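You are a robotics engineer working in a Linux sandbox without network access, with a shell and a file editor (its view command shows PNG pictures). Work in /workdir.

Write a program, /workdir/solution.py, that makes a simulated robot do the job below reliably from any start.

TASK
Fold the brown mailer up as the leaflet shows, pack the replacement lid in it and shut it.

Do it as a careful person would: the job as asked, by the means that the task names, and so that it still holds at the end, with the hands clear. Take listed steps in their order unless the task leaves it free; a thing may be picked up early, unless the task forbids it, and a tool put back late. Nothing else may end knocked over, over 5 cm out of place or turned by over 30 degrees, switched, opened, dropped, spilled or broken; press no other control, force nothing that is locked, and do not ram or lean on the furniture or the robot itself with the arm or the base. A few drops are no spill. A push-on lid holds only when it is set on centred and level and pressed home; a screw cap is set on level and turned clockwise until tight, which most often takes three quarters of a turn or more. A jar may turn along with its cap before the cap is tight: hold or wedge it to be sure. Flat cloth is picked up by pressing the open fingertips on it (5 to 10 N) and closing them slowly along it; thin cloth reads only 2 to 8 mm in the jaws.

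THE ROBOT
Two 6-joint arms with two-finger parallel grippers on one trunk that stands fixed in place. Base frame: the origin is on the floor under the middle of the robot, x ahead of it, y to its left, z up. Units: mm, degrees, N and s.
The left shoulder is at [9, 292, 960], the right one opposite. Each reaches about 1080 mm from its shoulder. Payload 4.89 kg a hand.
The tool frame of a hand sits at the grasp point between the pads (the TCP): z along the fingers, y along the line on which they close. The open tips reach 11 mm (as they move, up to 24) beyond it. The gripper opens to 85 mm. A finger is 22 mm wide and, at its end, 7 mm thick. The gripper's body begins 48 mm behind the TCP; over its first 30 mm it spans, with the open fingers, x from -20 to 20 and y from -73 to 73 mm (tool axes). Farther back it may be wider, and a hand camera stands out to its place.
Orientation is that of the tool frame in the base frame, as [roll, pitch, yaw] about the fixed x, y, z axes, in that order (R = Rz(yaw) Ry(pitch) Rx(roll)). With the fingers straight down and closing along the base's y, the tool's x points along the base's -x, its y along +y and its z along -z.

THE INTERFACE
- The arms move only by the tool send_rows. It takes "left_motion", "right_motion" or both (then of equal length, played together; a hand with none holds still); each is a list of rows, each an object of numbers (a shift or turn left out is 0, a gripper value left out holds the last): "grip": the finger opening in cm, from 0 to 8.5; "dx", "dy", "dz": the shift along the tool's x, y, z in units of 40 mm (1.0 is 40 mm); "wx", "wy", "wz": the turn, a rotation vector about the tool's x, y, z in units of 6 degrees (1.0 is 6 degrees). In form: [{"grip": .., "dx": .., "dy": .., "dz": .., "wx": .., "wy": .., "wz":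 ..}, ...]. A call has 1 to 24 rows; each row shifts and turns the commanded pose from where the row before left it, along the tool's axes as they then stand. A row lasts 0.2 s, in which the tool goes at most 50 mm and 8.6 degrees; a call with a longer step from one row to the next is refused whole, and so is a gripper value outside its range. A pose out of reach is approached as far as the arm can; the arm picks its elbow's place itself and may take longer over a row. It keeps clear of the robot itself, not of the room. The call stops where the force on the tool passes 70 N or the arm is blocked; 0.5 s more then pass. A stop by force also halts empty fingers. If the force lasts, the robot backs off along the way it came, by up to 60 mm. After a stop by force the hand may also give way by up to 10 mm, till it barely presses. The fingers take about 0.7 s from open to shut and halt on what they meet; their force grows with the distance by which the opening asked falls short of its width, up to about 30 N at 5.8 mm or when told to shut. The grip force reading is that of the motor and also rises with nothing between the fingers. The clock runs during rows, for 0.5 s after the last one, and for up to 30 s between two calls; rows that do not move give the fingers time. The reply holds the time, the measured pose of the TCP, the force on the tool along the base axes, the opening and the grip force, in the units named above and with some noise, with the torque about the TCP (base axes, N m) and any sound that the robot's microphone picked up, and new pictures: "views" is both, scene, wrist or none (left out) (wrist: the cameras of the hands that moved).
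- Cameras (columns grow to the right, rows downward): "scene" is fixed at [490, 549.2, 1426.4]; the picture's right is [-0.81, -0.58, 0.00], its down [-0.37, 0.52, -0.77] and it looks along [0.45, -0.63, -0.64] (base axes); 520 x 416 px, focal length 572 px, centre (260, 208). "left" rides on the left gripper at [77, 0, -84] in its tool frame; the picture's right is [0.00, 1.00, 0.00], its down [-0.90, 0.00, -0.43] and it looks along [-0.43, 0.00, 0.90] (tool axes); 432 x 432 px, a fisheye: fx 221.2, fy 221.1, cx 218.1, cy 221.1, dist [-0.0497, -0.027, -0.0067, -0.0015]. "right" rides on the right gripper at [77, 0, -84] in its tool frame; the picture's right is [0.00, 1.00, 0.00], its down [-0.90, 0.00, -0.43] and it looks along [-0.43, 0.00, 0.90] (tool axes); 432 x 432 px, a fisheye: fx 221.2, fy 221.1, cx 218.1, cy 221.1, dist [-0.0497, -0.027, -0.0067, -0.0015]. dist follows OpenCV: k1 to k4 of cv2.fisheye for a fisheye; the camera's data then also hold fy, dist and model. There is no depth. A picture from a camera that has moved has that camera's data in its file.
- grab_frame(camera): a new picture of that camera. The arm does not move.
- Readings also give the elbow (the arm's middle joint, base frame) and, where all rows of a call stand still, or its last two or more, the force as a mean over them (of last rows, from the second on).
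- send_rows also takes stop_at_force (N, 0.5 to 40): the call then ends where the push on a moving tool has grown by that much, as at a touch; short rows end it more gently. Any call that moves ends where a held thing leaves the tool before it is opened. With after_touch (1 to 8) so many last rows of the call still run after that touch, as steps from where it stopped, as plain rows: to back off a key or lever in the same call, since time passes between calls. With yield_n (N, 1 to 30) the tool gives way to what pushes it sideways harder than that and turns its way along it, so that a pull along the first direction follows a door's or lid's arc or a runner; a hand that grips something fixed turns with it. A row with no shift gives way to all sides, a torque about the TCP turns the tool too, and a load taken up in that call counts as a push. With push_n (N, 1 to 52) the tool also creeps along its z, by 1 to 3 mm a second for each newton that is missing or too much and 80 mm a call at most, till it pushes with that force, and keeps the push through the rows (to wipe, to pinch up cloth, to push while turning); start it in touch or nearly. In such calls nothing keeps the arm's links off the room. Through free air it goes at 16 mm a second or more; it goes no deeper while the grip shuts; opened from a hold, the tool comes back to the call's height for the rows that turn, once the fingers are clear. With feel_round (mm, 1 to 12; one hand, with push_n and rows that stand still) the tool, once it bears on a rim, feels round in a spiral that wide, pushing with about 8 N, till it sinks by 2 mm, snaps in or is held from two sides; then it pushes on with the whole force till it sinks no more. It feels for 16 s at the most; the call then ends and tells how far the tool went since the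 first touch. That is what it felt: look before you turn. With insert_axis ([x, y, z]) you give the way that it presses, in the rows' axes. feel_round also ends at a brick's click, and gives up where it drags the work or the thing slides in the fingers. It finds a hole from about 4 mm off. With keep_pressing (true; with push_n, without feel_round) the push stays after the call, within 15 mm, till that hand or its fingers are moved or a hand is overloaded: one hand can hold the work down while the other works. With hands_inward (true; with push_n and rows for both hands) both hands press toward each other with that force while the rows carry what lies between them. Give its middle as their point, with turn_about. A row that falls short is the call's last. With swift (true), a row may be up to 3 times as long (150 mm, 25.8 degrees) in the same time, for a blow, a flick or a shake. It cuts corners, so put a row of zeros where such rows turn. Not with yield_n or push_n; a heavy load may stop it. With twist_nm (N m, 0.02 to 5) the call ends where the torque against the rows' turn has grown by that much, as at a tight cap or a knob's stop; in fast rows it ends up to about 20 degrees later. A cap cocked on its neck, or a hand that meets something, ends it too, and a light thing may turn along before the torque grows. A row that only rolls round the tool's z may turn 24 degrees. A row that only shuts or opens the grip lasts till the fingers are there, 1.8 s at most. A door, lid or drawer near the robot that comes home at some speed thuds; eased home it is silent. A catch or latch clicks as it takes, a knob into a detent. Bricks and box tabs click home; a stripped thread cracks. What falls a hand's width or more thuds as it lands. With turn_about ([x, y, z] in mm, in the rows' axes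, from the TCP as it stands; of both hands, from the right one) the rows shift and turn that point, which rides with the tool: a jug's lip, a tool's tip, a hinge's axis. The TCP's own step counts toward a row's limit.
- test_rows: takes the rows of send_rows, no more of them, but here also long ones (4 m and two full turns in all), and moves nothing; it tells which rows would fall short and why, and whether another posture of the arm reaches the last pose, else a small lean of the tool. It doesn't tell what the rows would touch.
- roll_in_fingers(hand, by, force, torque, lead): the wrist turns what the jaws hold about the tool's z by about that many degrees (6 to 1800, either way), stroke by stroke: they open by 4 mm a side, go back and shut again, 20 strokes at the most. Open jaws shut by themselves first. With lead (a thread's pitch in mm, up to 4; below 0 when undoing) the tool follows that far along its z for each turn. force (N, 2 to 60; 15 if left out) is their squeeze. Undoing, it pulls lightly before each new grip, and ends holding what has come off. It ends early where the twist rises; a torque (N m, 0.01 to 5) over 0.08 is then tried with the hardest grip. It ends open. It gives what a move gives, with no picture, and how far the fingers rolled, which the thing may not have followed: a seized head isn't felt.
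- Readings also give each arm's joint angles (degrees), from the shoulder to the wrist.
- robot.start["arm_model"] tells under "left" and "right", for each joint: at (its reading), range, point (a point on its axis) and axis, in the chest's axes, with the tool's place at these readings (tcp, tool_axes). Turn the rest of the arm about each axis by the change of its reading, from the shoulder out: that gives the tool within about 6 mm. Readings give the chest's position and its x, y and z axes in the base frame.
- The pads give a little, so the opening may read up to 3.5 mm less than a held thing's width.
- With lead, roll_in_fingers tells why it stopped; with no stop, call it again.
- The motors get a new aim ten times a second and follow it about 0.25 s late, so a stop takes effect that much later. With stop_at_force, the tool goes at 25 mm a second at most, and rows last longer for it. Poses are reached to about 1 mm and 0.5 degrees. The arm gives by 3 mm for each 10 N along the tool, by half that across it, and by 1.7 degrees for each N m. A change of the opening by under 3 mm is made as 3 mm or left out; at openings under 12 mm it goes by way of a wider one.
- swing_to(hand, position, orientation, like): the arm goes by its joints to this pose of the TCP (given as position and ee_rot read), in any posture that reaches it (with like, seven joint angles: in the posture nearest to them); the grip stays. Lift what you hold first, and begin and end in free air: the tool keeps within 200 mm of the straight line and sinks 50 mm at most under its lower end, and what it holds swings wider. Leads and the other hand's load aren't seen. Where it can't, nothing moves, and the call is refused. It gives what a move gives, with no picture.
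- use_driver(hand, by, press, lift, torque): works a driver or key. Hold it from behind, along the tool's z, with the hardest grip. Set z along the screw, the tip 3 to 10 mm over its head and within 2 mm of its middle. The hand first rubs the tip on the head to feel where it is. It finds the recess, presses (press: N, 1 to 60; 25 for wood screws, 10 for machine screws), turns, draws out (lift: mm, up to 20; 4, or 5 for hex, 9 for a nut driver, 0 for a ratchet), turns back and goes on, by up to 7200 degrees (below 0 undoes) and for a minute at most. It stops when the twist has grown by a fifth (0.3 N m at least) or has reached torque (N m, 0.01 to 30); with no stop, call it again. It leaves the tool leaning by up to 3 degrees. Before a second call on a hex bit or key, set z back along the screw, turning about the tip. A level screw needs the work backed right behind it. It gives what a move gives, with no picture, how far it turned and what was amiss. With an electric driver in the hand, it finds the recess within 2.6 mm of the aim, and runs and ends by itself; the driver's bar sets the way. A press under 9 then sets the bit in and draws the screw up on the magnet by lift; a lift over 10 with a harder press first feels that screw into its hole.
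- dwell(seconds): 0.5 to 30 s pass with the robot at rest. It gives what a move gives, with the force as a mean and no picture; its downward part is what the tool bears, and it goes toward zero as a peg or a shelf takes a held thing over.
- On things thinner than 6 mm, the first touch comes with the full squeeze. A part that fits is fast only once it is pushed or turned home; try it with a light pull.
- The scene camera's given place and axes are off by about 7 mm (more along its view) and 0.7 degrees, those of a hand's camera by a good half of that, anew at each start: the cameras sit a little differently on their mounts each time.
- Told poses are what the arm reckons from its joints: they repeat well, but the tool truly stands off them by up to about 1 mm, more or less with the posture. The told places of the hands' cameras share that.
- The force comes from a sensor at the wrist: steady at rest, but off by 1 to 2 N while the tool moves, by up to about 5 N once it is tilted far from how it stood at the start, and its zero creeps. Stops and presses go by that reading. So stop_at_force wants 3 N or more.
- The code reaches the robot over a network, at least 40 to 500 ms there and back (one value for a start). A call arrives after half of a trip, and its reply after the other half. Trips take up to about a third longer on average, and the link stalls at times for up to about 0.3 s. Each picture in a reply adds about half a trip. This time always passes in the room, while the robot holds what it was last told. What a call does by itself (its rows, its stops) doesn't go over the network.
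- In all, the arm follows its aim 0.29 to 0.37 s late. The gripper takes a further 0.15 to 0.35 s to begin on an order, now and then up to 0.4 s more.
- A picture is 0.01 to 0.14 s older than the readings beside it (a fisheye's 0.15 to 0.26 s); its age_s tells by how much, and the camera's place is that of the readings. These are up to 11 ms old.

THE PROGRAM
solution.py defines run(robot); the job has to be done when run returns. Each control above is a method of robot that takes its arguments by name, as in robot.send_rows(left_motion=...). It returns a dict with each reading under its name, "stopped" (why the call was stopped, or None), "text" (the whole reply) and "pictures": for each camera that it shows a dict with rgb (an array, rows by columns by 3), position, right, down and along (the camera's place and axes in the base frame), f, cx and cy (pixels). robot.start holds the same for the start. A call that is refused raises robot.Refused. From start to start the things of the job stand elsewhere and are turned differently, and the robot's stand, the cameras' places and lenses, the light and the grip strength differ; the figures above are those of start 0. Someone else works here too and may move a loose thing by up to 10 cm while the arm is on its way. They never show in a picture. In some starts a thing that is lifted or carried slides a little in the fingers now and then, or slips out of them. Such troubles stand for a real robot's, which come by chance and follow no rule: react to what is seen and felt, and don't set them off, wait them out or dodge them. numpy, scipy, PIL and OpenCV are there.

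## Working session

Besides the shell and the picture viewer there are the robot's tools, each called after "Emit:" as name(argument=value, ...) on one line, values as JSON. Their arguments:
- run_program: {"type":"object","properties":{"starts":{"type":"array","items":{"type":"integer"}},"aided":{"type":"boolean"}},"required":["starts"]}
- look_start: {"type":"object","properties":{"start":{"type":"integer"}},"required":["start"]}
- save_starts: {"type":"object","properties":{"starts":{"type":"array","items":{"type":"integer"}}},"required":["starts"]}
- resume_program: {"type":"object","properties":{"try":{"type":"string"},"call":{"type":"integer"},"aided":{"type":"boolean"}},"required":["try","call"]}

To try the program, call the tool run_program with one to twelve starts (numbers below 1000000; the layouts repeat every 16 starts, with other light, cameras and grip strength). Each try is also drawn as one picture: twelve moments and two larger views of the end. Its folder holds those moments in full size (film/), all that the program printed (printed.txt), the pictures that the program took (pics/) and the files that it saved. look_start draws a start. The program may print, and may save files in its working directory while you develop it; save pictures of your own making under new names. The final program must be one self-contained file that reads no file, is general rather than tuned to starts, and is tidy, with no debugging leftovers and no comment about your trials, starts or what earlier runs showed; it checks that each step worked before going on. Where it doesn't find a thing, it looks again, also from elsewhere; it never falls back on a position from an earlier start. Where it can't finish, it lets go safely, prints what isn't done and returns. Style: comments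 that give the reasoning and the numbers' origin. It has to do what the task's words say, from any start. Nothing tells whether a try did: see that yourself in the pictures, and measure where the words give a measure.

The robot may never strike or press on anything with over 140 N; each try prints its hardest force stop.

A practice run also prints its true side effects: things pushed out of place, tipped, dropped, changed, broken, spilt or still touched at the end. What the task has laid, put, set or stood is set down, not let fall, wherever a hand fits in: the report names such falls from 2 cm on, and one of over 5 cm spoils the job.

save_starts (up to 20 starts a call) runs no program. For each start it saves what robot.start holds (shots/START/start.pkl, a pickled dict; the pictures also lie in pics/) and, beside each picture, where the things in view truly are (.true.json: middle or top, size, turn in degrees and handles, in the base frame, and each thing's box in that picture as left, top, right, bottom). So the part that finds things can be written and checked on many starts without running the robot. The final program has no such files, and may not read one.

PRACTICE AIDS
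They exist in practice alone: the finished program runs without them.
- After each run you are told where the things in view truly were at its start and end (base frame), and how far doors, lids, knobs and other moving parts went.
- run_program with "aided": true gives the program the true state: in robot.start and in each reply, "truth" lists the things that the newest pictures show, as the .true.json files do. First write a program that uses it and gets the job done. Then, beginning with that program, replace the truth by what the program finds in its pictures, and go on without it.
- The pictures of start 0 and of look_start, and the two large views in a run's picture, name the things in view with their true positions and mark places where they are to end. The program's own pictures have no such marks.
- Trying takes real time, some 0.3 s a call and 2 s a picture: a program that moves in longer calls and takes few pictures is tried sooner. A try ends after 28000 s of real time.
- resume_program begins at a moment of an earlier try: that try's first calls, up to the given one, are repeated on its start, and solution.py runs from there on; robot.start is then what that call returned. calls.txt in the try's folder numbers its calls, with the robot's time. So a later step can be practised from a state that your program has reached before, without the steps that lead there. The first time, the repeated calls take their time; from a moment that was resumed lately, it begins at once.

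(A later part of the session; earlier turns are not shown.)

```bash
cd /workdir && cat src/a_geo.py src/b_motion.py
```

```text
"""Fold a roll-end mailer from its flat blank, pack the replacement lid and shut it.

Box frame: origin on the table under the middle of the base panel, x to the right,
y from the front wall to the lid, z up.  Units are mm, degrees and N.
"""
import re

import cv2
import numpy as np
from scipy.optimize import least_squares
from scipy.spatial.transform import Rotation

X, Y, Z = np.eye(3)
TABLE = 740.0  # height of the table top


class Trouble(Exception):
    """A step could not be brought to its end."""


def vec(*v):
    return np.array(v, float)


def unit(v):
    return np.asarray(v, float) / np.linalg.norm(v)


def turn(axis, deg):
    return cv2.Rodrigues(unit(axis) * np.radians(deg))[0]


def wrap(deg):
    return (deg + 180.0) % 360.0 - 180.0


def steps(a, b, step):
    """From a to b, both included, in equal steps no longer than step."""
    return np.linspace(a, b, int(np.ceil(abs(b - a) / step)) + 1)


# ---------------------------------------------------------------- the blank

CARD = 3.0  # thickness; the creases turn about its middle
FRONT_Y, BACK_Y, LID_Y, FLAP_Y, FLAP_END = -56.5, 56.5, 114.7, 224.3, 276.0
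SIDE_X, EAR_X, WING_X, TOP_X, INNER_X = 93.3, 89.8, 81.8, 151.4, 158.2


def _mirrored(half):
    return half + [(-x, y) for x, y in half[::-1]]


def _panels():
    """name: (parent, point on the crease, way out from it, convex outline), all as the blank lies flat.

    The outlines were measured on rectified close-ups of the blank.  A side's panels are named (part, +-1).
    """
    p = {
        'base': (None, None, None, _mirrored([(SIDE_X, FRONT_Y), (SIDE_X, BACK_Y)])),
        'front': ('base', (0, FRONT_Y), -Y, _mirrored([(90.5, -114.8), (90.5, FRONT_Y)])),
        'back': ('base', (0, BACK_Y), Y, _mirrored([(90.5, BACK_Y), (90.5, LID_Y)])),
        'lid': ('back', (0, LID_Y), Y, _mirrored([(83.2, LID_Y), (83.2, FLAP_Y)])),
        'flap': ('lid', (0, FLAP_Y), Y, _mirrored([(77.7, FLAP_Y), (77.7, 252), (75.9, 261.2), (70.7, 269),
                                                   (62.9, 274.2), (53.7, FLAP_END)])),
    }
    ear = [(EAR_X, 59), (140.5, 59), (143, 62), (143, 96.6), (118, 111), (EAR_X, 112.5)]
    wing = [(WING_X, 116.3), (95, 120), (106.5, 128), (120, 143.6), (131.6, 163.3), (131.6, 200.6), (WING_X, 218.1)]
    for s in (1, -1):
        def side(outline, f=1):
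            return [(s * x, f * y) for x, y in outline]

        def strip(x0, y0, x1, y1):
            return side([(x0, -y0), (x1, -y1), (x1, y1), (x0, y0)])

        p['front ear', s] = ('front', (s * EAR_X, -86), s * X, side(ear, -1))
        p['back ear', s] = ('back', (s * EAR_X, 86), s * X, side(ear))
        p['wing', s] = ('lid', (s * WING_X, 167), s * X, side(wing))
        p['outer', s] = ('base', (s * SIDE_X, 0), s * X, strip(SIDE_X, 57.7, TOP_X, 57.7))
        p['top', s] = (('outer', s), (s * TOP_X, 0), s * X, strip(TOP_X, 53.6, INNER_X, 53.5))
        p['inner', s] = (('top', s), (s * INNER_X, 0), s * X, strip(INNER_X, 53.5, 214.7, 51))
    return p


PANELS = _panels()


def placed(name, folds):
    """(Q, t) such that Q @ p + t is where the flat blank's point p of that panel is at these fold angles."""
    parent, point, out, _ = PANELS[name]
    if parent is None:
        return np.eye(3), np.zeros(3)
    Q, t = placed(parent, folds)
    own, pivot = turn(np.cross(out, Z), folds.get(name, 0.0)), vec(*point, CARD / 2)
    return Q @ own, Q @ (pivot - own @ pivot) + t


def on_panel(name, folds, x, y, z=CARD / 2):
    Q, t = placed(name, folds)
    return np.stack(np.broadcast_arrays(x, y, z), -1) @ Q.T + t


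def depth_in(outline, xy):
    """How far the points lie inside a convex outline; below 0 outside."""
    a = np.asarray(outline, float)
    edge = np.roll(a, -1, 0) - a
    normal = edge[:, ::-1] * [-1, 1] / np.linalg.norm(edge, axis=1)[:, None]
    normal *= np.sign(normal[0] @ (a.mean(0) - a[0]))
    return (xy @ normal.T - (a * normal).sum(1)).min(-1)


# ---------------------------------------------------------------- the gripper

def tip_length(opening):
    """How far the fingertips stand beyond the TCP: they swing on links of 57 mm."""
    return np.sqrt(57.15 ** 2 - (opening / 2 - 5) ** 2) - 33.3


def finger_points(opening):
    """Points on the long edges of the fingers' last 45 mm, in tool axes from the middle between the tips."""
    back = np.arange(0, 45, 0.5)
    thick = np.interp(back, [0, 5, 8, 38, 48], [6.5, 7, 13, 13, 30])
    wide = np.interp(back, [0, 2, 38, 45], [9.5, 11, 11, 13.5])
    return np.vstack([np.column_stack([sx * wide, sy * (opening / 2 + f * thick), -back])
                      for sx in (-1, 0, 1) for sy in (-1, 1) for f in (0, 1)])


def leaning(lean, toward, camera):
    """Tool axes: fingers down, the hand leant by lean toward that level way, its camera on the side camera."""
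    z = -(np.cos(np.radians(lean)) * Z + np.sin(np.radians(lean)) * unit(toward))
    x = unit(camera - z * (camera @ z))
    return np.column_stack([x, np.cross(z, x), z])


def pushing(name, folds, R, x, y):
    """Where the shut tips stand when they are under the point x, y of a panel and the fingers just bear on it."""
    Q, _ = placed(name, folds)
    points = finger_points(0) @ (Q.T @ R).T
    over = depth_in(PANELS[name][3], points[:, :2] + [x, y]) > 0
    return on_panel(name, folds, x, y, -points[over, 2].max())


# ---------------------------------------------------------------- moving the hands

class Frame:
    """A level frame on the table top."""

    def __init__(self, x=0.0, y=0.0, yaw=0.0):
        self.origin, self.yaw, self.axes = vec(x, y, TABLE), float(yaw), turn(Z, yaw)

    def out(self, p):
        return np.asarray(p, float) @ self.axes.T + self.origin

    def into(self, p):
        return (np.asarray(p, float) - self.origin) @ self.axes

    def moved(self, x=0.0, y=0.0, yaw=0.0):
        return Frame(*self.out([x, y, 0])[:2], self.yaw + yaw)


class Hand:
    """One arm.  Its poses are those of the middle between the fingertips, in the job's current box frame."""

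    def __init__(self, job, name):
        self.job, self.name = job, name
        self.opening = min(85.0, self.read('gripper_width'))
        self.error = np.zeros(3)  # by how much this arm's told places differ from the other's
        self.sync()

    def read(self, what):
        return np.array(self.job.readings[f'{self.name}_{what}'], float)

    def measured(self):
        return self.read('position') - self.error, Rotation.from_euler('xyz', self.read('ee_rot'), degrees=True).as_matrix()

    def sync(self):
        """Rows are relative; an unloaded arm is where it was told to be, so its reading renews the bookkeeping."""
        self.aim = self.measured()

    def _in_box(self, pose):
        p, R = pose
        return self.job.box.into(p + R[:, 2] * tip_length(self.opening)), self.job.box.axes.T @ R

    @property
    def tip(self):
        return self._in_box(self.aim)[0]

    @property
    def axes(self):
        return self._in_box(self.aim)[1]

    @property
    def true_tip(self):
        return self._in_box(self.measured())[0]

    @property
    def force(self):
        return self.read('ft_force') @ self.job.box.axes

    def send(self, rows, **options):
        return self.job.note(self.job.robot.send_rows(**{f'{self.name}_motion': rows}, **options))

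    def follow(self, way, mm=8.0, deg=4.0, carrying=False, **options):
        """Goes through the (tip, axes[, opening]) of way at mm and deg a row; tells why it stopped, if it did."""
        box, (p, R), opening = self.job.box, self.aim, self.opening
        rows, after = [], []
        for k, (tip, axes, *grip) in enumerate(way):
            least = 1 + int(abs(grip[0] - opening) ** 0.5 * 0.7) if grip else 1  # rows that the fingers need
            opening = grip[0] if grip else opening
            R_end = box.axes @ axes
            p_end = box.out(tip) - R_end[:, 2] * tip_length(opening)
            spin = Rotation.from_matrix(R.T @ R_end).as_rotvec()
            n = max(least, int(np.ceil(max(np.linalg.norm(p_end - p) / mm, np.degrees(np.linalg.norm(spin)) / deg))))
            shift = (p_end - p) / n
            for _ in range(n):
                row = dict(zip(('dx', 'dy', 'dz', 'wx', 'wy', 'wz'),
                               map(float, [*R.T @ shift / 40, *np.degrees(spin) / n / 6])))
                if grip:
                    row['grip'] = opening / 10
                p, R = p + shift, R @ Rotation.from_rotvec(spin / n).as_matrix()
                rows.append(row)
                after.append(((p, R), opening, k))
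        for i in range(0, len(rows), 24):
            stopped = self.send(rows[i:i + 24], **options)['stopped']
            row = re.search(r'row (\d+)', stopped or '')
            self.aim, self.opening, k = after[i + int(row.group(1)) - 1 if row else min(i + 24, len(rows)) - 1]
            if stopped:
                self.sync()
                if 'left the tool' in stopped and not carrying:  # card that has only brushed the pads
                    return self.follow(way[k:], mm, deg, **options)
                return stopped
        return None

    def work(self, way, mm=8.0, deg=4.0):
        """Like follow, where a stop means that something is in the way."""
        stopped = self.follow(way, mm, deg)
        if stopped:
            raise Trouble(f'the {self.name} hand was stopped: {stopped}')

    def travel(self, *way):
        """Through free air to the last pose of way, with a check and a trim of where the hand has come to."""
        tip, axes = way[-1][:2]
        self.work([*way, (tip, axes)], 40, 8)
        for _ in range(3):
            self.sync()
            off = np.linalg.norm(self.tip - tip)
            if off < 0.5:
                return
            self.work([(tip, axes)] * 2, 20, 4)
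        self.sync()
        if np.linalg.norm(self.tip - tip) > 3:
            raise Trouble(f'the {self.name} hand cannot reach its place')

    def shift(self, by, mm=8.0):
        self.work([(self.tip + by, self.axes)], mm)

    def grip(self, opening):
        self.send([{'grip': opening / 10}] * 4)
        self.opening = opening
        return float(self.read('gripper_width'))

    def feel(self, by, force=3.0):
        """Creeps by that much at most; True if it touched something on the way."""
        return bool(self.follow([(self.tip + by, self.axes)], 2.0, stop_at_force=force))

    def bear(self, way, force, limit):
        """Steps along way until the resting hand pushes that much harder; False if limit mm did not get it there."""
        before, gone = self.force, 0.0
        while gone < limit:
            missing = force - (before - self.force) @ way
            if missing < 0.6:
                return True
            step = min(0.45 * missing, 3.0)  # the arm and fingers give by about 0.45 mm a newton
            self.shift(step * way)
            gone += step
        return False

    def pressing_way(self):
        """The arm is stiffest along the tool: a leaning hand has to creep a little backward to push straight down."""
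        return unit(-Z - 0.25 * self.axes[:, 2] * [1, 1, 0])

    def press(self, force):
        """Bears down with that force until this hand is moved again."""
        way = self.axes.T @ self.pressing_way()
        self.send([{}] * 5, push_n=force, keep_pressing=True, insert_axis=[float(v) for v in way])
        self.sync()
```

```bash
cd /workdir && cat src/b2_push.py src/c_vision.py
```

```text
# ---------------------------------------------------------------- sliding the flat blank

def depth_in_blank(xy):
    return np.max([depth_in(panel[3], xy) for panel in PANELS.values()], 0)


def outline_points(step):
    """Points about step apart on the flat blank's outer edge, and the outward normals there."""
    points, normals = [], []
    for panel in PANELS.values():
        corners = np.array(panel[3], float)
        for a, b in zip(corners, np.roll(corners, -1, 0)):
            n = max(1, round(np.linalg.norm(b - a) / step))
            out = unit((b - a)[::-1] * [1, -1])
            out *= np.sign(out @ (a - corners.mean(0)))
            for p in a + np.outer((np.arange(n) + 0.5) / n, b - a):
                if depth_in_blank(p + 5 * out) < -1:
                    points.append(p)
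                    normals.append(out)
    return np.array(points), np.array(normals)


RIM = outline_points(25)[0]
SHEET = np.mgrid[-219:220:6, -117:280:6].reshape(2, -1).T.astype(float)
SHEET = SHEET[depth_in_blank(SHEET) > -1]
MIDDLE = SHEET.mean(0)  # centre of weight, and so of the table's friction
SPREAD = np.linalg.norm(SHEET - MIDDLE, axis=1).mean()  # friction's mean lever about that centre

# Places on straight edges where a fingertip has room: x, y and the heading of the inward normal (right half).
_EDGES = [(0, FLAP_END, 270), (38, FLAP_END, 270), (108, 208.9, 251), (131.6, 182, 180), (143, 82, 180),
          (190, 52.1, 268), (214.7, 0, 180), (190, -52.1, 92), (143, -82, 180), (72, -114.8, 90), (30, -114.8, 90)]
EDGES = _EDGES + [(-x, y, 180 - a) for x, y, a in _EDGES[1:]]


def heading(deg):
    return np.stack([np.cos(np.radians(deg)), np.sin(np.radians(deg))], -1)


def carried(pose, xy):
    """Points xy of a body at the level pose (x, y, yaw); both broadcast."""
    c, s = np.moveaxis(heading(pose[..., 2]), -1, 0)
    return np.stack([pose[..., 0] + c * xy[..., 0] - s * xy[..., 1], pose[..., 1] + s * xy[..., 0] + c * xy[..., 1]], -1)


def chained(pose, step):
    return np.concatenate([carried(pose, step), (pose[..., 2] + step[..., 2])[..., None]], -1)


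def slide(edge, skew, length):
    """The blank's step when a fingertip that sticks to an edge pushes it that far, skew degrees off the normal.

    Sliding friction lets a body shift along the force and spin by the torque over SPREAD squared.
    """
    lever, force = vec(*edge[:2]) - MIDDLE, heading(edge[2] + skew)
    spin = (lever[0] * force[1] - lever[1] * force[0]) / SPREAD ** 2 + 1e-9
    angle = spin * length / np.linalg.norm(force + spin * vec(-lever[1], lever[0]))
    pivot = MIDDLE + vec(-force[1], force[0]) / spin
    return np.append(pivot - carried(vec(0, 0, np.degrees(angle)), pivot), np.degrees(angle))


# Skews stay well inside the 20 degrees at which a fingertip slips on card.
PUSHES = [(e, k, n) for e in EDGES for k in (-11, 0, 11) for n in (2, 4, 6, 9, 13, 18, 25, 35, 50, 70, 95, 125, 160)]
PUSH_STEPS = np.array([[slide(e, k, n * part) for part in (0.5, 1)] for e, k, n in PUSHES])
PUSH_POINTS = np.array([e[:2] for e, _, _ in PUSHES], float)


def off_goal(pose):
    """Distance from the working place; along the table's edge it matters least."""
    return np.sqrt((pose[..., 0] / 5) ** 2 + pose[..., 1] ** 2 + (2.7 * pose[..., 2]) ** 2)


def gap_to_blank(pose, point):
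    """Distance from a point to the flat blank at each pose."""
    back = np.concatenate([np.zeros_like(pose[..., :2]), -pose[..., 2:]], -1)
    local = carried(back, point - pose[..., :2])
    return np.linalg.norm(local[..., None, :] - RIM, axis=-1).min(-1)


def plan_push(pose, allowed):
    """The first of the up to three pushes that end nearest to the pose (0, 0, 0); allowed(pose) masks PUSHES."""
    best, beam = (np.inf, None), [(pose, None, 0.0)]
    for _ in range(3):
        found = []
        for start, first, spent in beam:
            ends = chained(start, PUSH_STEPS[:, 1])
            # A push is worth about 2 mm, and a tenth of its way goes wrong.
            cost = spent + 2 + 0.02 * np.array([n for _, _, n in PUSHES])
            total = np.where(allowed(start), off_goal(ends) + cost, np.inf)
            for edge in np.split(np.arange(len(PUSHES)), len(EDGES)):
                for i in edge[np.argsort(total[edge])[:3]]:
                    if np.isfinite(total[i]):
                        found.append((total[i], ends[i], i if first is None else first, cost[i]))
        found.sort(key=lambda f: f[0])
        if found and found[0][0] < best[0]:
            best = (found[0][0], found[0][2])
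        beam = [f[1:] for f in found[:60]]
    return best[1]


# ---------------------------------------------------------------- seeing

class View:
    """A picture, sorted into card, green table and the rest."""

    def __init__(self, name, picture, mount=np.zeros(6)):
        self.name, self.picture, self.mount = name, picture, mount
        self.rgb = picture['rgb'].astype(np.float32)
        R, G, B = cv2.GaussianBlur(self.rgb, (0, 0), 0.6).transpose(2, 0, 1) + 1
        # Colours are taken relative to the table's, which cancels the camera's gain and cast.
        table = (G > 1.1 * R) & (G > 1.04 * B) & (G > 70)
        r, g, b = (c / (np.median(c[table]) if table.sum() > 2000 else usual) for c, usual in zip((R, G, B), (125, 160, 133)))
        glare = (R > 0.95 * G) & (R > 205)
        self.card = ((r > 1.3 * g) & (b < 0.69 * r) & (R > 35) | glare).astype(np.float32)
        self.green = ((r < 1.15 * g) & (g > 0.5) & ~glare).astype(np.float32)
        self.pale = ((r > 1.17 * g) & (b > 0.7 * r) & (g > 0.75)).astype(np.float32)
        self.dark = (g < 0.5).astype(np.float32)

    def camera(self, change=0.0):
        """Its place and axes; mount is the shift and turn by which it sits otherwise than told."""
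        axes = np.column_stack([self.picture[k] for k in ('right', 'down', 'along')])
        mount = self.mount + change
        return self.picture['position'] + axes @ mount[:3], axes @ Rotation.from_rotvec(mount[3:], degrees=True).as_matrix()

    def pixels(self, points, change=0.0):
        (eye, axes), p = self.camera(change), self.picture
        x, y, z = np.moveaxis((points - eye) @ axes, -1, 0)
        aside = np.hypot(x, y) + 1e-9
        angle = np.arctan2(aside, z)
        if p.get('model') == 'fisheye':
            scale, seen = angle * np.polyval([*p['dist'][::-1], 1], angle ** 2) / aside, angle < 1.0
        else:
            scale, seen = 1 / np.maximum(z, 1e-9), z > 0
        uv = np.stack([p['cx'] + p['f'] * x * scale, p['cy'] + p.get('fy', p['f']) * y * scale], -1) - 0.5
        return np.where(seen[..., None], uv, -1e3)

    @staticmethod
    def at(image, uv):
        """The image's values at a two-dimensional array of pixels; 0 outside."""
        return cv2.remap(image, uv.astype(np.float32), None, cv2.INTER_LINEAR)

    def edges(self, uv, normal, reach, inside, outside):
        """How far along each normal the nearest change from inside to outside lies; nan where none is in reach."""
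        t = np.arange(-reach - 3, reach + 3.1, 0.5)
        line = uv[:, None] + t[:, None] * normal[:, None]
        a, b = self.at(inside, line), self.at(outside, line)
        n = len(t) - 12
        score = sum(a[:, k:k + n] + b[:, 12 - k:12 - k + n] for k in range(6)) / 12
        best = (score - 0.12 * np.abs(t[6:-6]) / reach).argmax(1)
        # The edge is where the colour has come halfway, which the area under its course tells to a fraction of a pixel.
        rows = np.arange(len(uv))
        colours = self.at(self.rgb, line)[rows[:, None], best[:, None] + np.arange(1, 12)]
        step = colours[:, :1] - colours[:, -1:]
        course = np.clip(((colours - colours[:, -1:]) * step).sum(-1) / ((step ** 2).sum(-1) + 1), 0, 1)
        return np.where(score[rows, best] > 0.75, t[best + 1] + 0.5 * course.sum(1) - 0.25, np.nan)


def _edge_samples(outline):
    """Points 7 mm apart round a panel, and the outline's direction there."""
    corners, points, ways = np.array([[*p, 0] for p in outline], float), [], []
    for a, b in zip(corners, np.roll(corners, -1, 0)):
        n = max(1, round(np.linalg.norm(b - a) / 7))
        points += list(a + np.outer((np.arange(n) + 0.5) / n, b - a))
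        ways += [unit(b - a)] * n
    return np.array(points), np.array(ways)


EDGE_SAMPLES = {name: _edge_samples(panel[3]) for name, panel in PANELS.items()}


def hits_card(eye, points, folds):
    """Whether the lines of sight from eye through these points, both in the box frame, meet a panel."""
    hit = np.zeros(len(points), bool)
    for name, panel in PANELS.items():
        Q, t = placed(name, folds)
        start, way = (eye - t) @ Q, (points - eye) @ Q
        for face in (0, CARD):
            hit |= depth_in(panel[3], (start + way * (face - start[2]) / (way[:, 2:] + 1e-9))[:, :2]) > 0
    return hit


def silhouette(view, box, folds):
    """The mailer's outline in a view: {panel: its points on the flat blank}, and the points 4 mm outside of them."""
    eye, rim, beside = box.into(view.camera()[0]), [], []
    for name, (points, ways) in EDGE_SAMPLES.items():
        Q, t = placed(name, folds)
        out = np.cross(points - (eye - t) @ Q, ways)
        out *= (np.sign((out * (points - points.mean(0))).sum(1)) / np.linalg.norm(out, axis=1))[:, None]
        rim.append(points + CARD * (out[:, 2:] > 0) * Z)
        beside.append((rim[-1] + 4 * out) @ Q.T + t)
    beside = np.vstack(beside)
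    free = ~hits_card(eye, beside, folds)
    parts = np.split(free, np.cumsum([len(r) for r in rim]))
    return {name: r[part] for name, r, part in zip(PANELS, rim, parts)}, beside[free]


def folded(rim, folds):
    return np.vstack([on_panel(name, folds, *points.T) for name, points in rim.items()])


class Fit:
    """The mailer's pose and fold angles that best explain its outline in some views.

    doubts holds, for each fold that is to be measured, by how many degrees it may be off.  With calibrate, the
    camera's mount is measured too, which takes views from different heights and turns of the hand.
    """

    def __init__(self, views, box, folds=(), doubts=(), reach=14, calibrate=False):
        folds, doubts, n = dict(folds), dict(doubts), len(views)
        # Unknowns and their spreads: pose, mount, folds; for each view the arm's own error and the edges' bloom.
        spread = np.concatenate([[50, 50, 20], vec(2.3, 2.3, 4, 0.25, 0.25, 0.25) if calibrate else [1e-3] * 6,
                                 list(doubts.values()), np.tile([0.4, 0.4, 0.4, 0.6], n)])

        def state(x):
            return box.moved(*x[:3]), {**folds, **{k: folds.get(k, 0) + v for k, v in zip(doubts, x[9:])}}

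        def pixels(x, i, points):
            own = x[len(x) - 4 * (n - i):][:3]
            return views[i].pixels(state(x)[0].out(points), x[3:9] + np.append(own, [0, 0, 0]))

        x = np.zeros(len(spread))
        for reach in np.maximum(reach * vec(1, 1, 0.6, 0.35, 0, 0), 3):
            found = []
            for i, view in enumerate(views):
                rim, beside = silhouette(view, *state(x))
                uv = pixels(x, i, folded(rim, state(x)[1]))
                normal = pixels(x, i, beside) - uv
                normal /= np.linalg.norm(normal, axis=1, keepdims=True) + 1e-9
                off = view.edges(uv, normal, round(reach), view.card, 1 - view.card)
                found.append((rim, normal, uv + off[:, None] * normal))

            def misses(x):
                return np.concatenate([((pixels(x, i, folded(rim, state(x)[1])) - edge) * normal).sum(1)
                                       + x[len(x) - 4 * (n - i) + 3] for i, (rim, normal, edge) in enumerate(found)])

            miss = misses(x)
            seen = np.isfinite(miss)
            slope = np.column_stack([misses(x + 1e-3 * e * spread)[seen] - miss[seen] for e in np.eye(len(x))]) * 1e3
            step = np.zeros(len(x))
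            for _ in range(8):  # least squares, in which far-off points count less and less
                weight = 1 / (1 + ((miss[seen] + slope @ step) / (reach / 4)) ** 2) / (reach / 3) ** 2
                step = -np.linalg.solve(slope.T @ (weight[:, None] * slope) + np.eye(len(x)),
                                        slope.T @ (weight * miss[seen]) + x / spread)
            x = x + step * spread
        (self.box, self.folds), self.mount = state(x), views[0].mount + x[3:9]
        near = np.abs(np.nan_to_num(misses(x), nan=99)) < 1.5
        self.match = near.mean()  # the share of the outline that was found where it should be
        names = [name for rim, _, _ in found for name, points in rim.items() for _ in points]
        self.matches = {name: near[[k == name for k in names]] for name in PANELS}
        self.debug = found, x


def plan_grid(middle, half, step, height):
    """Points of a level square above the table, as rows along y by columns along x."""
    line = np.arange(-half, half + 1, step)
    return np.stack(np.broadcast_arrays(middle[0] + line, middle[1] + line[:, None], TABLE + height), -1)


def search(views, kind, depth, size, grid, yaw_step):
    """Where a shape of that kind of colour lies on the table: (frame, score), 2 for a perfect match.

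    depth(xy) tells how far points lie inside the shape.  What hides it counts neither for it nor against it.
    """
    pixels = [view.pixels(grid) for view in views]
    green = np.max([view.at(view.green, uv) for view, uv in zip(views, pixels)], 0)
    own = np.max([view.at(getattr(view, kind), uv) for view, uv in zip(views, pixels)], 0) * (1 - green)
    step, best = grid[0, 1, 0] - grid[0, 0, 0], (None, -np.inf)
    patch = plan_grid((0, 0), np.ceil(1.2 * size / step) * step, step, 0)[..., :2]
    for yaw in np.arange(-180.0, 180, yaw_step):
        deep = depth(carried(vec(0, 0, -yaw), patch))
        inside, ring = (m / m.sum() for m in (deep > -0.5, (deep < -step) & (deep > -step - 0.1 * size - 5)))
        score = cv2.filter2D(own - 2 * green, -1, inside) + cv2.filter2D(green - 2 * own, -1, ring)
        at = np.unravel_index(score.argmax(), score.shape)
        if score[at] > best[1]:
            best = Frame(*grid[at][:2], yaw), score[at]
    return best


def depth_in_item(xy):
    """The replacement lid from above: a disc, and a lever 14 mm wide that sticks out along -x."""
    lever = depth_in([(0, -7), (0, 7), (-46, 7), (-46, -7)], xy)
    return np.maximum(ITEM_WIDTH / 2 - np.linalg.norm(xy, axis=-1), lever)


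def search_blank(views, middle, half):
    return search(views, 'card', depth_in_blank, FLAP_END, plan_grid(middle, half, 6, CARD), 5)


def search_item(views, middle, half, step):
    return search(views, 'pale', depth_in_item, 50, plan_grid(middle, half, step, 14), 10 * step)


def item_in_box(view, box):
    """The largest share of a disc of the lid's size inside the box that looks pale."""
    inside = np.mgrid[-75:76:2, -50:51:2, 22:23].T[0]
    disc = np.linalg.norm(np.mgrid[-24:25:2, -24:25:2], axis=0) <= 24
    return cv2.filter2D(view.at(view.pale, view.pixels(box.out(inside))), -1, disc / disc.sum())[12:-12, 12:-12].max()


def table_edge(views, thing):
    """The straight edge between green and floor that parts the robot from a thing on the table, or None.

    It is given as a frame whose y points into the table.
    """
    grid, points = plan_grid(thing, 520, 4, 0), []
    for view in views:
        uv = view.pixels(grid)
        green, dark = (cv2.dilate(np.uint8(view.at(m, uv) > 0.5), np.ones((3, 3))) for m in (view.green, view.dark))
        points.append(grid[green & dark > 0][:, :2])
    points, best = np.vstack(points), (80, None)
    for yaw in np.arange(-180, 180, 0.5):
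        inward = heading(yaw + 90)
        if inward @ thing[:2] > 150:
            count, depths = np.histogram(points @ inward, np.arange(100, inward @ thing[:2], 4))
            count = count[:-1] + count[1:]
            if count.max() > best[0]:
                best = count.max(), Frame(*depths[count.argmax() + 1] * inward, yaw)
    if best[1] is None:
        return None
    edge = best[1].moved(best[1].into(thing)[0])
    along, misses = np.arange(-400.0, 401, 5), []
    for view in views:
        uv = view.pixels(edge.out(np.outer(along, X)))
        normal = view.pixels(edge.out(np.outer(along, X) - Y)) - uv
        scale = np.linalg.norm(normal, axis=1) + 1e-9
        misses.append(-view.edges(uv, normal / scale[:, None], 8, view.green, view.dark) / scale)
    along, misses = np.tile(along, len(views)), np.concatenate(misses)
    seen = np.isfinite(misses)
    if seen.sum() < 25:
        return None
    shift, slope = least_squares(lambda v: v[0] + v[1] * along[seen] - misses[seen], [0, 0], loss='soft_l1').x
    return edge.moved(0, shift, np.degrees(slope))
```

```bash
cd /workdir && sed -n 1,430p src/d_job.py
```

```text
# ---------------------------------------------------------------- the job

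BENCH_DEPTH = 35.0  # the base's middle lies this far behind the table's edge, so that 22 mm of the side walls overhang
ITEM_WIDTH = 59.0


class Job:
    def __init__(self, robot):
        self.robot, self.readings, self.box = robot, dict(robot.start), Frame()
        self.hands = {-1: Hand(self, 'left'), 1: Hand(self, 'right')}
        self.m = -1  # the side of the arm that is nearer to the work
        self.bench = self.item = None
        self.aims, self.folds, self.clicks, self.to_do = {}, {}, 0, []
        self.mounts = {camera: np.zeros(6) for camera in ('scene', 'left', 'right')}

    def note(self, reply):
        self.clicks += sum(line.count('click') for line in reply.get('text', '').splitlines() if line.startswith('heard'))
        self.readings.update(reply)
        return reply

    def mark(self, what):
        pass

    @property
    def near(self):
        return self.hands[self.m]

    @property
    def far(self):
        return self.hands[-self.m]

    def arm_base(self, s):
        """The place of the arm's first, upright axis."""
        return vec(*self.robot.start['arm_model'][self.hands[s].name]['point'][0][:2], TABLE)

    def reach(self, s, point):
        return np.linalg.norm(np.asarray(point)[..., :2] - self.arm_base(s)[:2], axis=-1)

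    def nearest_arm(self, point):
        return min(self.hands, key=lambda s: self.reach(s, point))

    def toward_arm(self, s, point):
        return unit((self.box.into(self.arm_base(s)) - point) * [1, 1, 0])

    def rest(self, s):
        """Takes a hand up and out of the other's way."""
        base = self.arm_base(s)
        way = turn(Z, -35 * s) @ unit(self.bench.origin - base) if s == self.m else turn(Z, 10 * s) @ self.bench.axes[:, 1]
        place = self.box.into(base + 510 * way)
        self.hands[s].travel((place + 280 * Z, leaning(0, Y, self.toward_arm(s, place))))

    # ------------------------------------------------------------ looking

    def view(self, camera):
        picture = self.note(self.robot.grab_frame(camera=camera))['pictures'][camera]
        error = self.far.error if camera == self.far.name else 0
        return View(camera, {**picture, 'position': picture['position'] - error}, self.mounts[camera])

    def look(self, s, eye, target, side):
        """A picture from eye; the tool points along the line of sight, which keeps the fingers off the target."""
        hand, z = self.hands[s], unit(target - eye)
        x = unit(side - z * (side @ z))
        hand.travel((eye - 77 * x + (84 + tip_length(0)) * z, np.column_stack([x, np.cross(z, x), z]), 0))
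        self.note(self.robot.dwell(seconds=0.5))  # a picture is up to 0.26 s older than its camera's place
        return self.view(hand.name)

    def look_down(self, s, point, height=350, turned=0):
        """From straight above a point, or as near to that as the arm gets with ease."""
        toward, far = self.toward_arm(s, point), self.reach(s, self.box.out(point))
        eye = vec(*point[:2], height) + toward * (far - np.clip(far, 360, 780))
        return self.look(s, eye, eye - Z, turn(Z, turned) @ toward)

    def look_at_box(self):
        """Two slanting pictures, from above the box's left and right."""
        return [self.look(self.m, vec(x * self.m, 0, 372), vec(0, 10, 60), -Y) for x in (-130, 170)]

    def survey(self):
        """Finds the blank and the table's edge, and shares out the arms' roles."""
        views = [View(*named) for named in self.robot.start['pictures'].items()]
        for rise, turned in ((100, 0), (0, 60), (0, -120), (0, 60)):
            box, score = search_blank(views, (500, 0), 1100)
            edge = table_edge(views, box.out([*MIDDLE, 0])) if score > 0.8 else None
            if edge:
                break
            for hand in self.hands.values():
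                hand.travel((hand.tip + rise * Z, turn(Z, turned) @ hand.axes))
            views = [self.view(camera) for camera in self.mounts]
        else:
            raise Trouble('the blank was not found on the table')
        self.box = box
        self.m = 1 if edge.into(self.arm_base(1) - self.arm_base(-1) + edge.origin)[1] > 100 else -1
        self.choose_bench(edge)
        self.rest(-self.m)
        views = [self.look_down(self.m, vec(*MIDDLE, 0), *how) for how in ((400, 0), (300, -80), (260, 80))]
        box, score = search_blank(views[-1:], self.box.origin, 400)
        fit = Fit(views, box, calibrate=True)
        self.mark(f'survey {score:.2f} {fit.match:.2f} {fit.mount}')
        if fit.match > 0.6:
            self.mounts[self.near.name] = fit.mount
        self.find_flat_blank()
        self.find_item()

    def match_arms(self):
        """Each arm reckons its place 1 to 3 mm wrong; the far one learns the difference from its own view of the blank."""
        self.find_box({})
        s, target = -self.m, vec(0, 20, 0)
        toward = self.toward_arm(s, target)
        aside = toward * np.clip(self.reach(s, self.box.origin) - 740, 0, 200)
        fit = Fit([self.look(s, target + aside + height * Z, target, turn(Z, turned) @ toward)
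                   for height, turned in ((330, 0), (300, -70), (260, 70))], self.box, calibrate=True)
        self.mark(f'survey far {fit.match:.2f} {fit.box.origin - self.box.origin} {fit.mount}')
        if fit.match > 0.6 and np.linalg.norm(fit.box.origin - self.box.origin) < 7:
            self.far.error, self.mounts[self.far.name] = fit.box.origin - self.box.origin, fit.mount
            self.far.sync()
        self.rest(s)

    def find_box(self, aims):
        """Measures the box's pose and folds; True if these have come to aims, {fold: (angle, tolerance)}."""
        views, known = self.look_at_box(), {**self.aims, **aims}
        if known.get('lid', [0])[0] > 80:  # only from behind does a lid that is slightly ajar show in the outline
            views.append(self.look(self.m, vec(self.m * 40, 160, 235), vec(self.m * 40, 90, 0), self.m * X))
        self.rest(self.m)
        fits = []
        for share in (1, 0.65, 0.3, 0):  # the step may have worked in part, or not at all
            folds = {name: share * angle + (1 - share) * self.aims.get(name, [0])[0] for name, (angle, _) in known.items()}
            fits.append(Fit(views, self.box, folds, {name: tolerance / 2 for name, (_, tolerance) in known.items()}))
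        fits[0].match += 0.03
        self.fits = fits; self.seen = views
        fit = max(fits, key=lambda f: f.match)
        if fit.match < 0.6:
            raise Trouble('the box is not seen as it should be')
        self.box, self.folds = fit.box, fit.folds
        return all(abs(fit.folds[name] - angle) < tolerance for name, (angle, tolerance) in aims.items())

    def choose_bench(self, edge):
        """The working place: at the table's edge, well between the arms, some 530 mm from the nearer one's axis."""
        (x, y, _), far = edge.into(self.arm_base(self.m)), edge.into(self.arm_base(-self.m))
        aside = np.clip(np.sqrt(max(530 ** 2 - (BENCH_DEPTH - y) ** 2, 0)), 175, abs(far[0] - x) - 175)
        self.bench = edge.moved(x - self.m * aside, BENCH_DEPTH)

    def find_flat_blank(self):
        """Measures the blank and, in the same picture, the table's edge."""
        for height, turned in ((350, 0), (350, 0), (420, 60), (420, -60)):
            view = self.look_down(self.m, vec(*MIDDLE, 0), height, turned)
            box, score = search_blank([view], self.box.origin, 400)
            fit = Fit([view], box)
            self.mark(f'flat {score:.2f} {fit.match:.2f}')
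            if fit.match > 0.7:
                self.box = fit.box
                edge = table_edge([view], self.box.out([*MIDDLE, 0]))
                if edge and abs(wrap(edge.yaw - self.bench.yaw)) < 3:
                    self.choose_bench(edge)
                return
            box, score = search_blank([view, self.view('scene')], (500, 0), 1100)
            if score > 0.8:
                self.box = box
        raise Trouble('the blank was lost from sight')

    def find_item(self):
        """Finds the replacement lid roughly, anywhere along the table."""
        views = [self.view(camera) for camera in self.mounts]
        for x in (-self.m * 250, self.m * 250, -self.m * 550, 0, None):
            self.item, score = max((search_item([view], self.box.origin, 900, 4) for view in views), key=lambda f: f[1])
            self.mark(f'item {score:.2f}')
            if score > 1.0:
                return
            if x is not None:
                point = self.box.into(self.bench.out([x, 120, 0]))
                s = self.nearest_arm(self.box.out(point))
                self.rest(-s)
                views = [self.look_down(s, point, 420)]
                self.rest(s)
                views.append(self.view('scene'))
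        raise Trouble('the replacement lid was not found')

    def measure_item(self, s):
        """Two close pictures with the hand turned either way: in their mean the camera's own offset cancels."""
        point, found = self.box.into(self.item.origin), []
        for turned in (-80, 80):
            item, score = search_item([self.look_down(s, point, 340, turned)], self.item.origin, 200, 2)
            self.mark(f'item close {score:.2f}')
            if score < 1.2:
                return False
            found.append(item)
        self.item = item.moved(*item.into(found[0].origin)[:2] / 2)
        return np.linalg.norm(found[0].origin - item.origin) < 30

    # ------------------------------------------------------------ bringing the blank to the table's edge

    def place_blank(self):
        """Pushes the blank by its edges until it lies at the bench frame."""
        bases = {s: self.bench.into(self.arm_base(s))[:2] for s in self.hands}
        deepest, slack = None, 1.0
        for _ in range(22):
            pose = vec(*self.bench.into(self.box.origin)[:2], wrap(self.box.yaw - self.bench.yaw))
            self.mark(f'push from {pose}')
            if abs(pose[0]) < 14 and abs(pose[1]) + 2.4 * abs(pose[2]) < 5.5:
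                return
            item = self.bench.into(self.item.origin)[:2]
            # The leaflet stands somewhere behind: the blank goes no deeper than it has lain.
            deepest = deepest or max(carried(pose, RIM)[:, 1].max(), FLAP_END + 50) + 8
            room = min(65.0, gap_to_blank(pose, item) - 3)

            def fingers(start):
                return carried(start, PUSH_POINTS), carried(chained(start, PUSH_STEPS[:, 1]), PUSH_POINTS)

            def reaches(s, start):
                far = np.linalg.norm(np.array(fingers(start)) - bases[s], axis=-1)
                return (far.min(0) > 340) & (far.max(0) < 900)

            def allowed(start):
                poses, (first, last) = chained(start, PUSH_STEPS), fingers(start)
                fine = (carried(poses[..., None, :], RIM)[..., 1].max(-1) < deepest)
                fine &= carried(poses, MIDDLE)[..., 1] > 25 - BENCH_DEPTH + 35
                fine &= gap_to_blank(poses, item) > room
                on_or_off = (first[:, 1] > 15 - BENCH_DEPTH) | (np.maximum(first, last)[:, 1] < -30 - BENCH_DEPTH)
                return (fine.all(-1) & on_or_off & (np.linalg.norm(first - item, axis=-1) > 80)
                        & (reaches(1, start) | reaches(-1, start)))

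            i = plan_push(pose, allowed)
            if i is None:
                break
            (edge, skew, length), before = PUSHES[i], self.box
            if reaches(self.m, pose)[i]:
                self.push_blank(self.m, edge, skew, length + slack)
            else:
                self.rest(self.m)
                self.push_blank(-self.m, edge, skew, length + slack)
                self.rest(-self.m)
            self.box = self.box.moved(*PUSH_STEPS[i, 1])
            self.find_flat_blank()
            if length < 10:  # what a short push fell short by is added to the next
                gone = (before.into(self.box.out([*edge[:2], 0]))[:2] - edge[:2]) @ heading(edge[2])
                slack = np.clip(slack + 0.6 * (length - gone), 0, 5)
        raise Trouble('the blank could not be slid to the edge of the table')

    def push_blank(self, s, edge, skew, length):
        hand, point, inward = self.hands[s], vec(*edge[:2], 0.4), vec(*heading(edge[2]), 0)
        if self.bench.into(self.box.out(point))[1] < -BENCH_DEPTH:
            point[2] = -7  # overhanging card droops
        # One of the shut fingers' four flat sides faces the edge: the one that leaves the camera toward the arm.
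        k = max(range(4), key=lambda k: turn(Z, 90 * k) @ inward @ self.toward_arm(s, point))
        R = leaning(0, Y, turn(Z, 90 * k) @ inward)
        tip = point - inward * (6.5 if k % 2 else 11)
        start = tip - 9 * inward
        hand.travel((start + 110 * Z, R, 0), (start + 48 * Z, R))
        if hand.feel(-48 * Z, 3) and hand.true_tip[2] > start[2] + 1.4:
            hand.shift(110 * Z, 30)  # it has come down on the blank, which is not where it was
            return
        way = [(tip, R)]
        for n in steps(0, length, 12)[1:]:
            step = slide(edge, skew, n)
            way.append((np.append(carried(step, tip), tip[2]), turn(Z, step[2]) @ R))
        hand.work(way, 8, 3)
        end, R = way[-1]
        clear = end - 5 * turn(Z, step[2]) @ inward
        hand.work([(clear, R), (clear + 110 * Z, R)], 30)

    # ------------------------------------------------------------ the replacement lid

    def take_item(self, s, lean):
        """Takes the lid by its round wall, across its lever; gives its place in the tool's axes, or None."""
        hand = self.hands[s]
        if not self.measure_item(s):
            return None
        middle = self.box.into(self.item.origin)
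        lever = turn(Z, self.item.yaw - self.box.yaw) @ X
        ways = [turn(Z, a) @ (-Y if lean else self.toward_arm(s, middle)) for a in (0, 15, -15, 30, -30, 45, -45, 60)]
        way = next(w for w in ways if abs(w @ lever) > 0.6)
        R = leaning(lean, way, way)
        tip = middle + (3 + 11 * np.sin(np.radians(lean))) * Z - way * 8 * np.tan(np.radians(lean))
        hand.travel((vec(*tip[:2], 220), R, 85), (tip + 45 * Z, R))
        if not hand.feel(-45 * Z, 4) or hand.true_tip[2] < tip[2] + 3:
            hand.work([(tip, R, ITEM_WIDTH - 7)] * 6)
            self.mark(f'item gripped {hand.read("gripper_width")}')
            if self.holds_item(s):
                return R.T @ (middle - tip)
        self.release_item(s)
        return None

    def holds_item(self, s):
        return abs(self.hands[s].read('gripper_width') - ITEM_WIDTH + 1) < 3.5

    def release_item(self, s, opening=85):
        hand = self.hands[s]
        hand.work([(hand.tip, hand.axes, opening)] * 4)
        hand.sync()
        hand.shift(-90 * hand.axes[:, 2], 25)

    def carry_item(self, s, way, opening=85):
        """Carries the lid along way, which ends just above its place, and sets it down; False if it slipped out."""
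        hand = self.hands[s]
        stopped = hand.follow(way, 15, 5, carrying=True)
        if self.holds_item(s):
            hand.feel(-(hand.tip[2] + 2) * Z, 3)
        kept = not stopped and self.holds_item(s)
        self.mark(f'item carried {kept}')
        self.release_item(s, opening)
        return kept

    def park_item(self):
        """Sets the lid aside if it lies where the blank has to go."""
        for _ in range(4):
            pose = vec(*self.bench.into(self.box.origin)[:2], wrap(self.box.yaw - self.bench.yaw))
            gaps = gap_to_blank(np.outer(steps(0, 1, 0.1), pose), self.bench.into(self.item.origin)[:2])
            if gaps.min() > 95 or self.reach(self.m, self.item.origin) > 900:
                return
            hand, held = self.near, self.take_item(self.m, 0)
            if held is not None:
                tip = self.box.into(self.bench.out([-self.m * 215, 280, 0])) - hand.axes @ held
                self.carry_item(self.m, [(p + 14 * Z, hand.axes) for p in (hand.tip, tip)])
            self.find_flat_blank()
            self.find_item()
        raise Trouble('the replacement lid could not be set aside')

    # ------------------------------------------------------------ folding

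    def hold_base(self, s, x, y, R, force=32):
        """Sets the shut fingers on the base panel and keeps it pressed to the table."""
        hand = self.hands[s]
        tip = vec(x, y, CARD - (finger_points(0) @ R.T)[:, 2].min())
        hand.travel((tip + 8 * Z - 110 * R[:, 2], R, 0), (tip + 8 * Z, R))
        if not hand.feel(-16 * Z, 4):
            raise Trouble('the base panel was not felt')
        hand.press(force)

    def let_go_base(self, s):
        hand = self.hands[s]
        hand.shift(-22 * hand.pressing_way(), 5)
        hand.sync()
        hand.shift(-110 * hand.axes[:, 2], 30)
        self.rest(s)

    def sweep(self, s, name, way, back_to):
        """Folds a panel along the poses of way, holds it while the crease sets and eases it back."""
        self.hands[s].work(way)
        self.note(self.robot.dwell(seconds=9))
        self.mark(f'{name} held')
        self.hands[s].work(way[:back_to:-1], 15)

    def overfold(self, s, name, R, x, y, first, last):
        """Folds the front or back wall far past upright, so that it springs back to upright.

        From 135 degrees on the ears bear on the side walls and have to be bent back.  That takes some 20 N,
        under which the arm gives, so the last part goes by the measured pose.
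        """
        hand, angles = self.hands[s], steps(first, last, 6)
        way = [(pushing(name, {name: a}, R, x, y), R) for a in angles]
        hand.work(way)
        down = placed(name, {name: last})[0] @ Z
        for _ in range(6):
            missing = min((way[-1][0] - hand.true_tip) @ down, 0.4 * (30 + hand.force @ down))
            hand.work([(hand.tip + 0.7 * missing * down, R)] * 8, 3)
        self.mark(f'{name} held {hand.true_tip} {way[-1][0]}')
        return [pose for pose, a in zip(way, angles) if a > 72][::-1]

    def pinch_flap(self, x):
        """Gets the flap, which lies flat on the table, upright between the fingers; False if it slipped away."""
        hand, R = self.near, leaning(7, Y, self.m * X)  # at 7 degrees the inner finger clears the card
        crease, outward = vec(x, FLAP_Y, 0), R[:, 1] * np.sign(R[1, 1])

        def arc(start, angle, rise):
            """The flap's edge sticks to the pad, so the hand has to go round the crease with it."""
            arm = vec(0, FLAP_END - FLAP_Y, 0) if rise else start + hand.opening / 2 * outward - crease
            arm = turn(X, rise) @ arm
            hand.work([(start + turn(X, a) @ arm - arm, R) for a in steps(0, angle, 5)], 2)

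        # First the very tip, riding on the table, lifts the edge and leaves the flap ajar.
        start = vec(x, FLAP_END + 7, 8) - 15 * outward
        hand.travel((start + 100 * Z, R, 30), (start, R))
        if not hand.feel(-14 * Z, 4):
            raise Trouble('the table was not felt')
        hand.shift(-0.3 * Z)
        if hand.bear(-Y, 9, 22):
            self.mark('edge')
            arc(hand.tip, 55, 0)
            self.note(self.robot.dwell(seconds=3))
            self.mark('flap lifted')
        # Then the middle of the pad takes it further, and shutting the fingers sets it upright.
        start = vec(x, FLAP_END + 8, 4) - 28 * outward
        hand.travel((vec(x, FLAP_END - 18, 52), R), (start + 55 * Z, R, 56), (start, R))
        if hand.bear(-Y, 3.5, 24):
            self.mark('edge 2')
            arc(hand.tip, 38, 20)
            self.mark('flap up')
            tip = crease + R[:, 2] / R[2, 2] * (hand.tip[2] - 3)
            hand.work([(tip, R, 30)] * 3 + [(tip, R, 0)] * 5)
            self.mark('flap gripped')
            if hand.read('gripper_width') > 1.5:
                return True
        hand.work([(hand.tip + 60 * Z, R, 30)], 10)
        return False

    def pull_up_back(self):
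        """Swings the pinched flap over the back crease with a light pull, which keeps the lid in line."""
        hand, hinge = self.near, vec(self.near.tip[0], BACK_Y, CARD / 2)
        held = (hand.tip[2] - CARD / 2) / -hand.axes[2, 2]
        radius, rest = hand.tip[1] + held * hand.axes[1, 2] - BACK_Y, hand.force * [0, 0, 1]

        def pose(angle):
            R = leaning(7 - angle / 8, Y, self.m * X)
            return hinge + radius * turn(X, angle) @ Y - held * R[:, 2], R

        for angle in range(0, 120, 15):
            pull = (rest - hand.force) @ turn(X, angle) @ Y
            radius += np.clip(0.5 * (3.5 - pull), -4, 1.2)
            hand.work([pose(angle + a) for a in (5, 10, 15)], 10)
        self.note(self.robot.dwell(seconds=7))
        self.mark(f'chain {pull:.1f} {radius:.1f}')
        hand.work([pose(a) for a in steps(115, 80, 10)], 15)
        hand.grip(40)
        hand.sync()
        hand.shift(45 * Z, 20)

    def raise_back(self):
        m, hand = self.m, self.near
        way = unit(self.toward_arm(-m, 0 * Z) - Y)
        self.hold_base(-m, -m * 15, -5, leaning(55, way, way))
        if self.folds.get('back', 0) < 45:
            if not any(self.pinch_flap(x) for x in (0, 25, -25, 0)):
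                raise Trouble('the flap could not be lifted off the table')
            self.pull_up_back()
        self.mark('chain free')
        R = leaning(32, Y, m * X)
        hand.travel((vec(m * 60, 150, 265), leaning(0, Y, m * X), 0), (vec(m * 60, 235, 200), leaning(5, Y, m * X)),
                    (vec(m * 20, 215, 60), leaning(18, Y, m * X)), (vec(m * 20, 120, 35), R))
        back = self.overfold(m, 'back', R, m * 20, BACK_Y + 45, 60, 153)
        hand.work(back + [(vec(m * 20, 100, 50), R)], 15)
```

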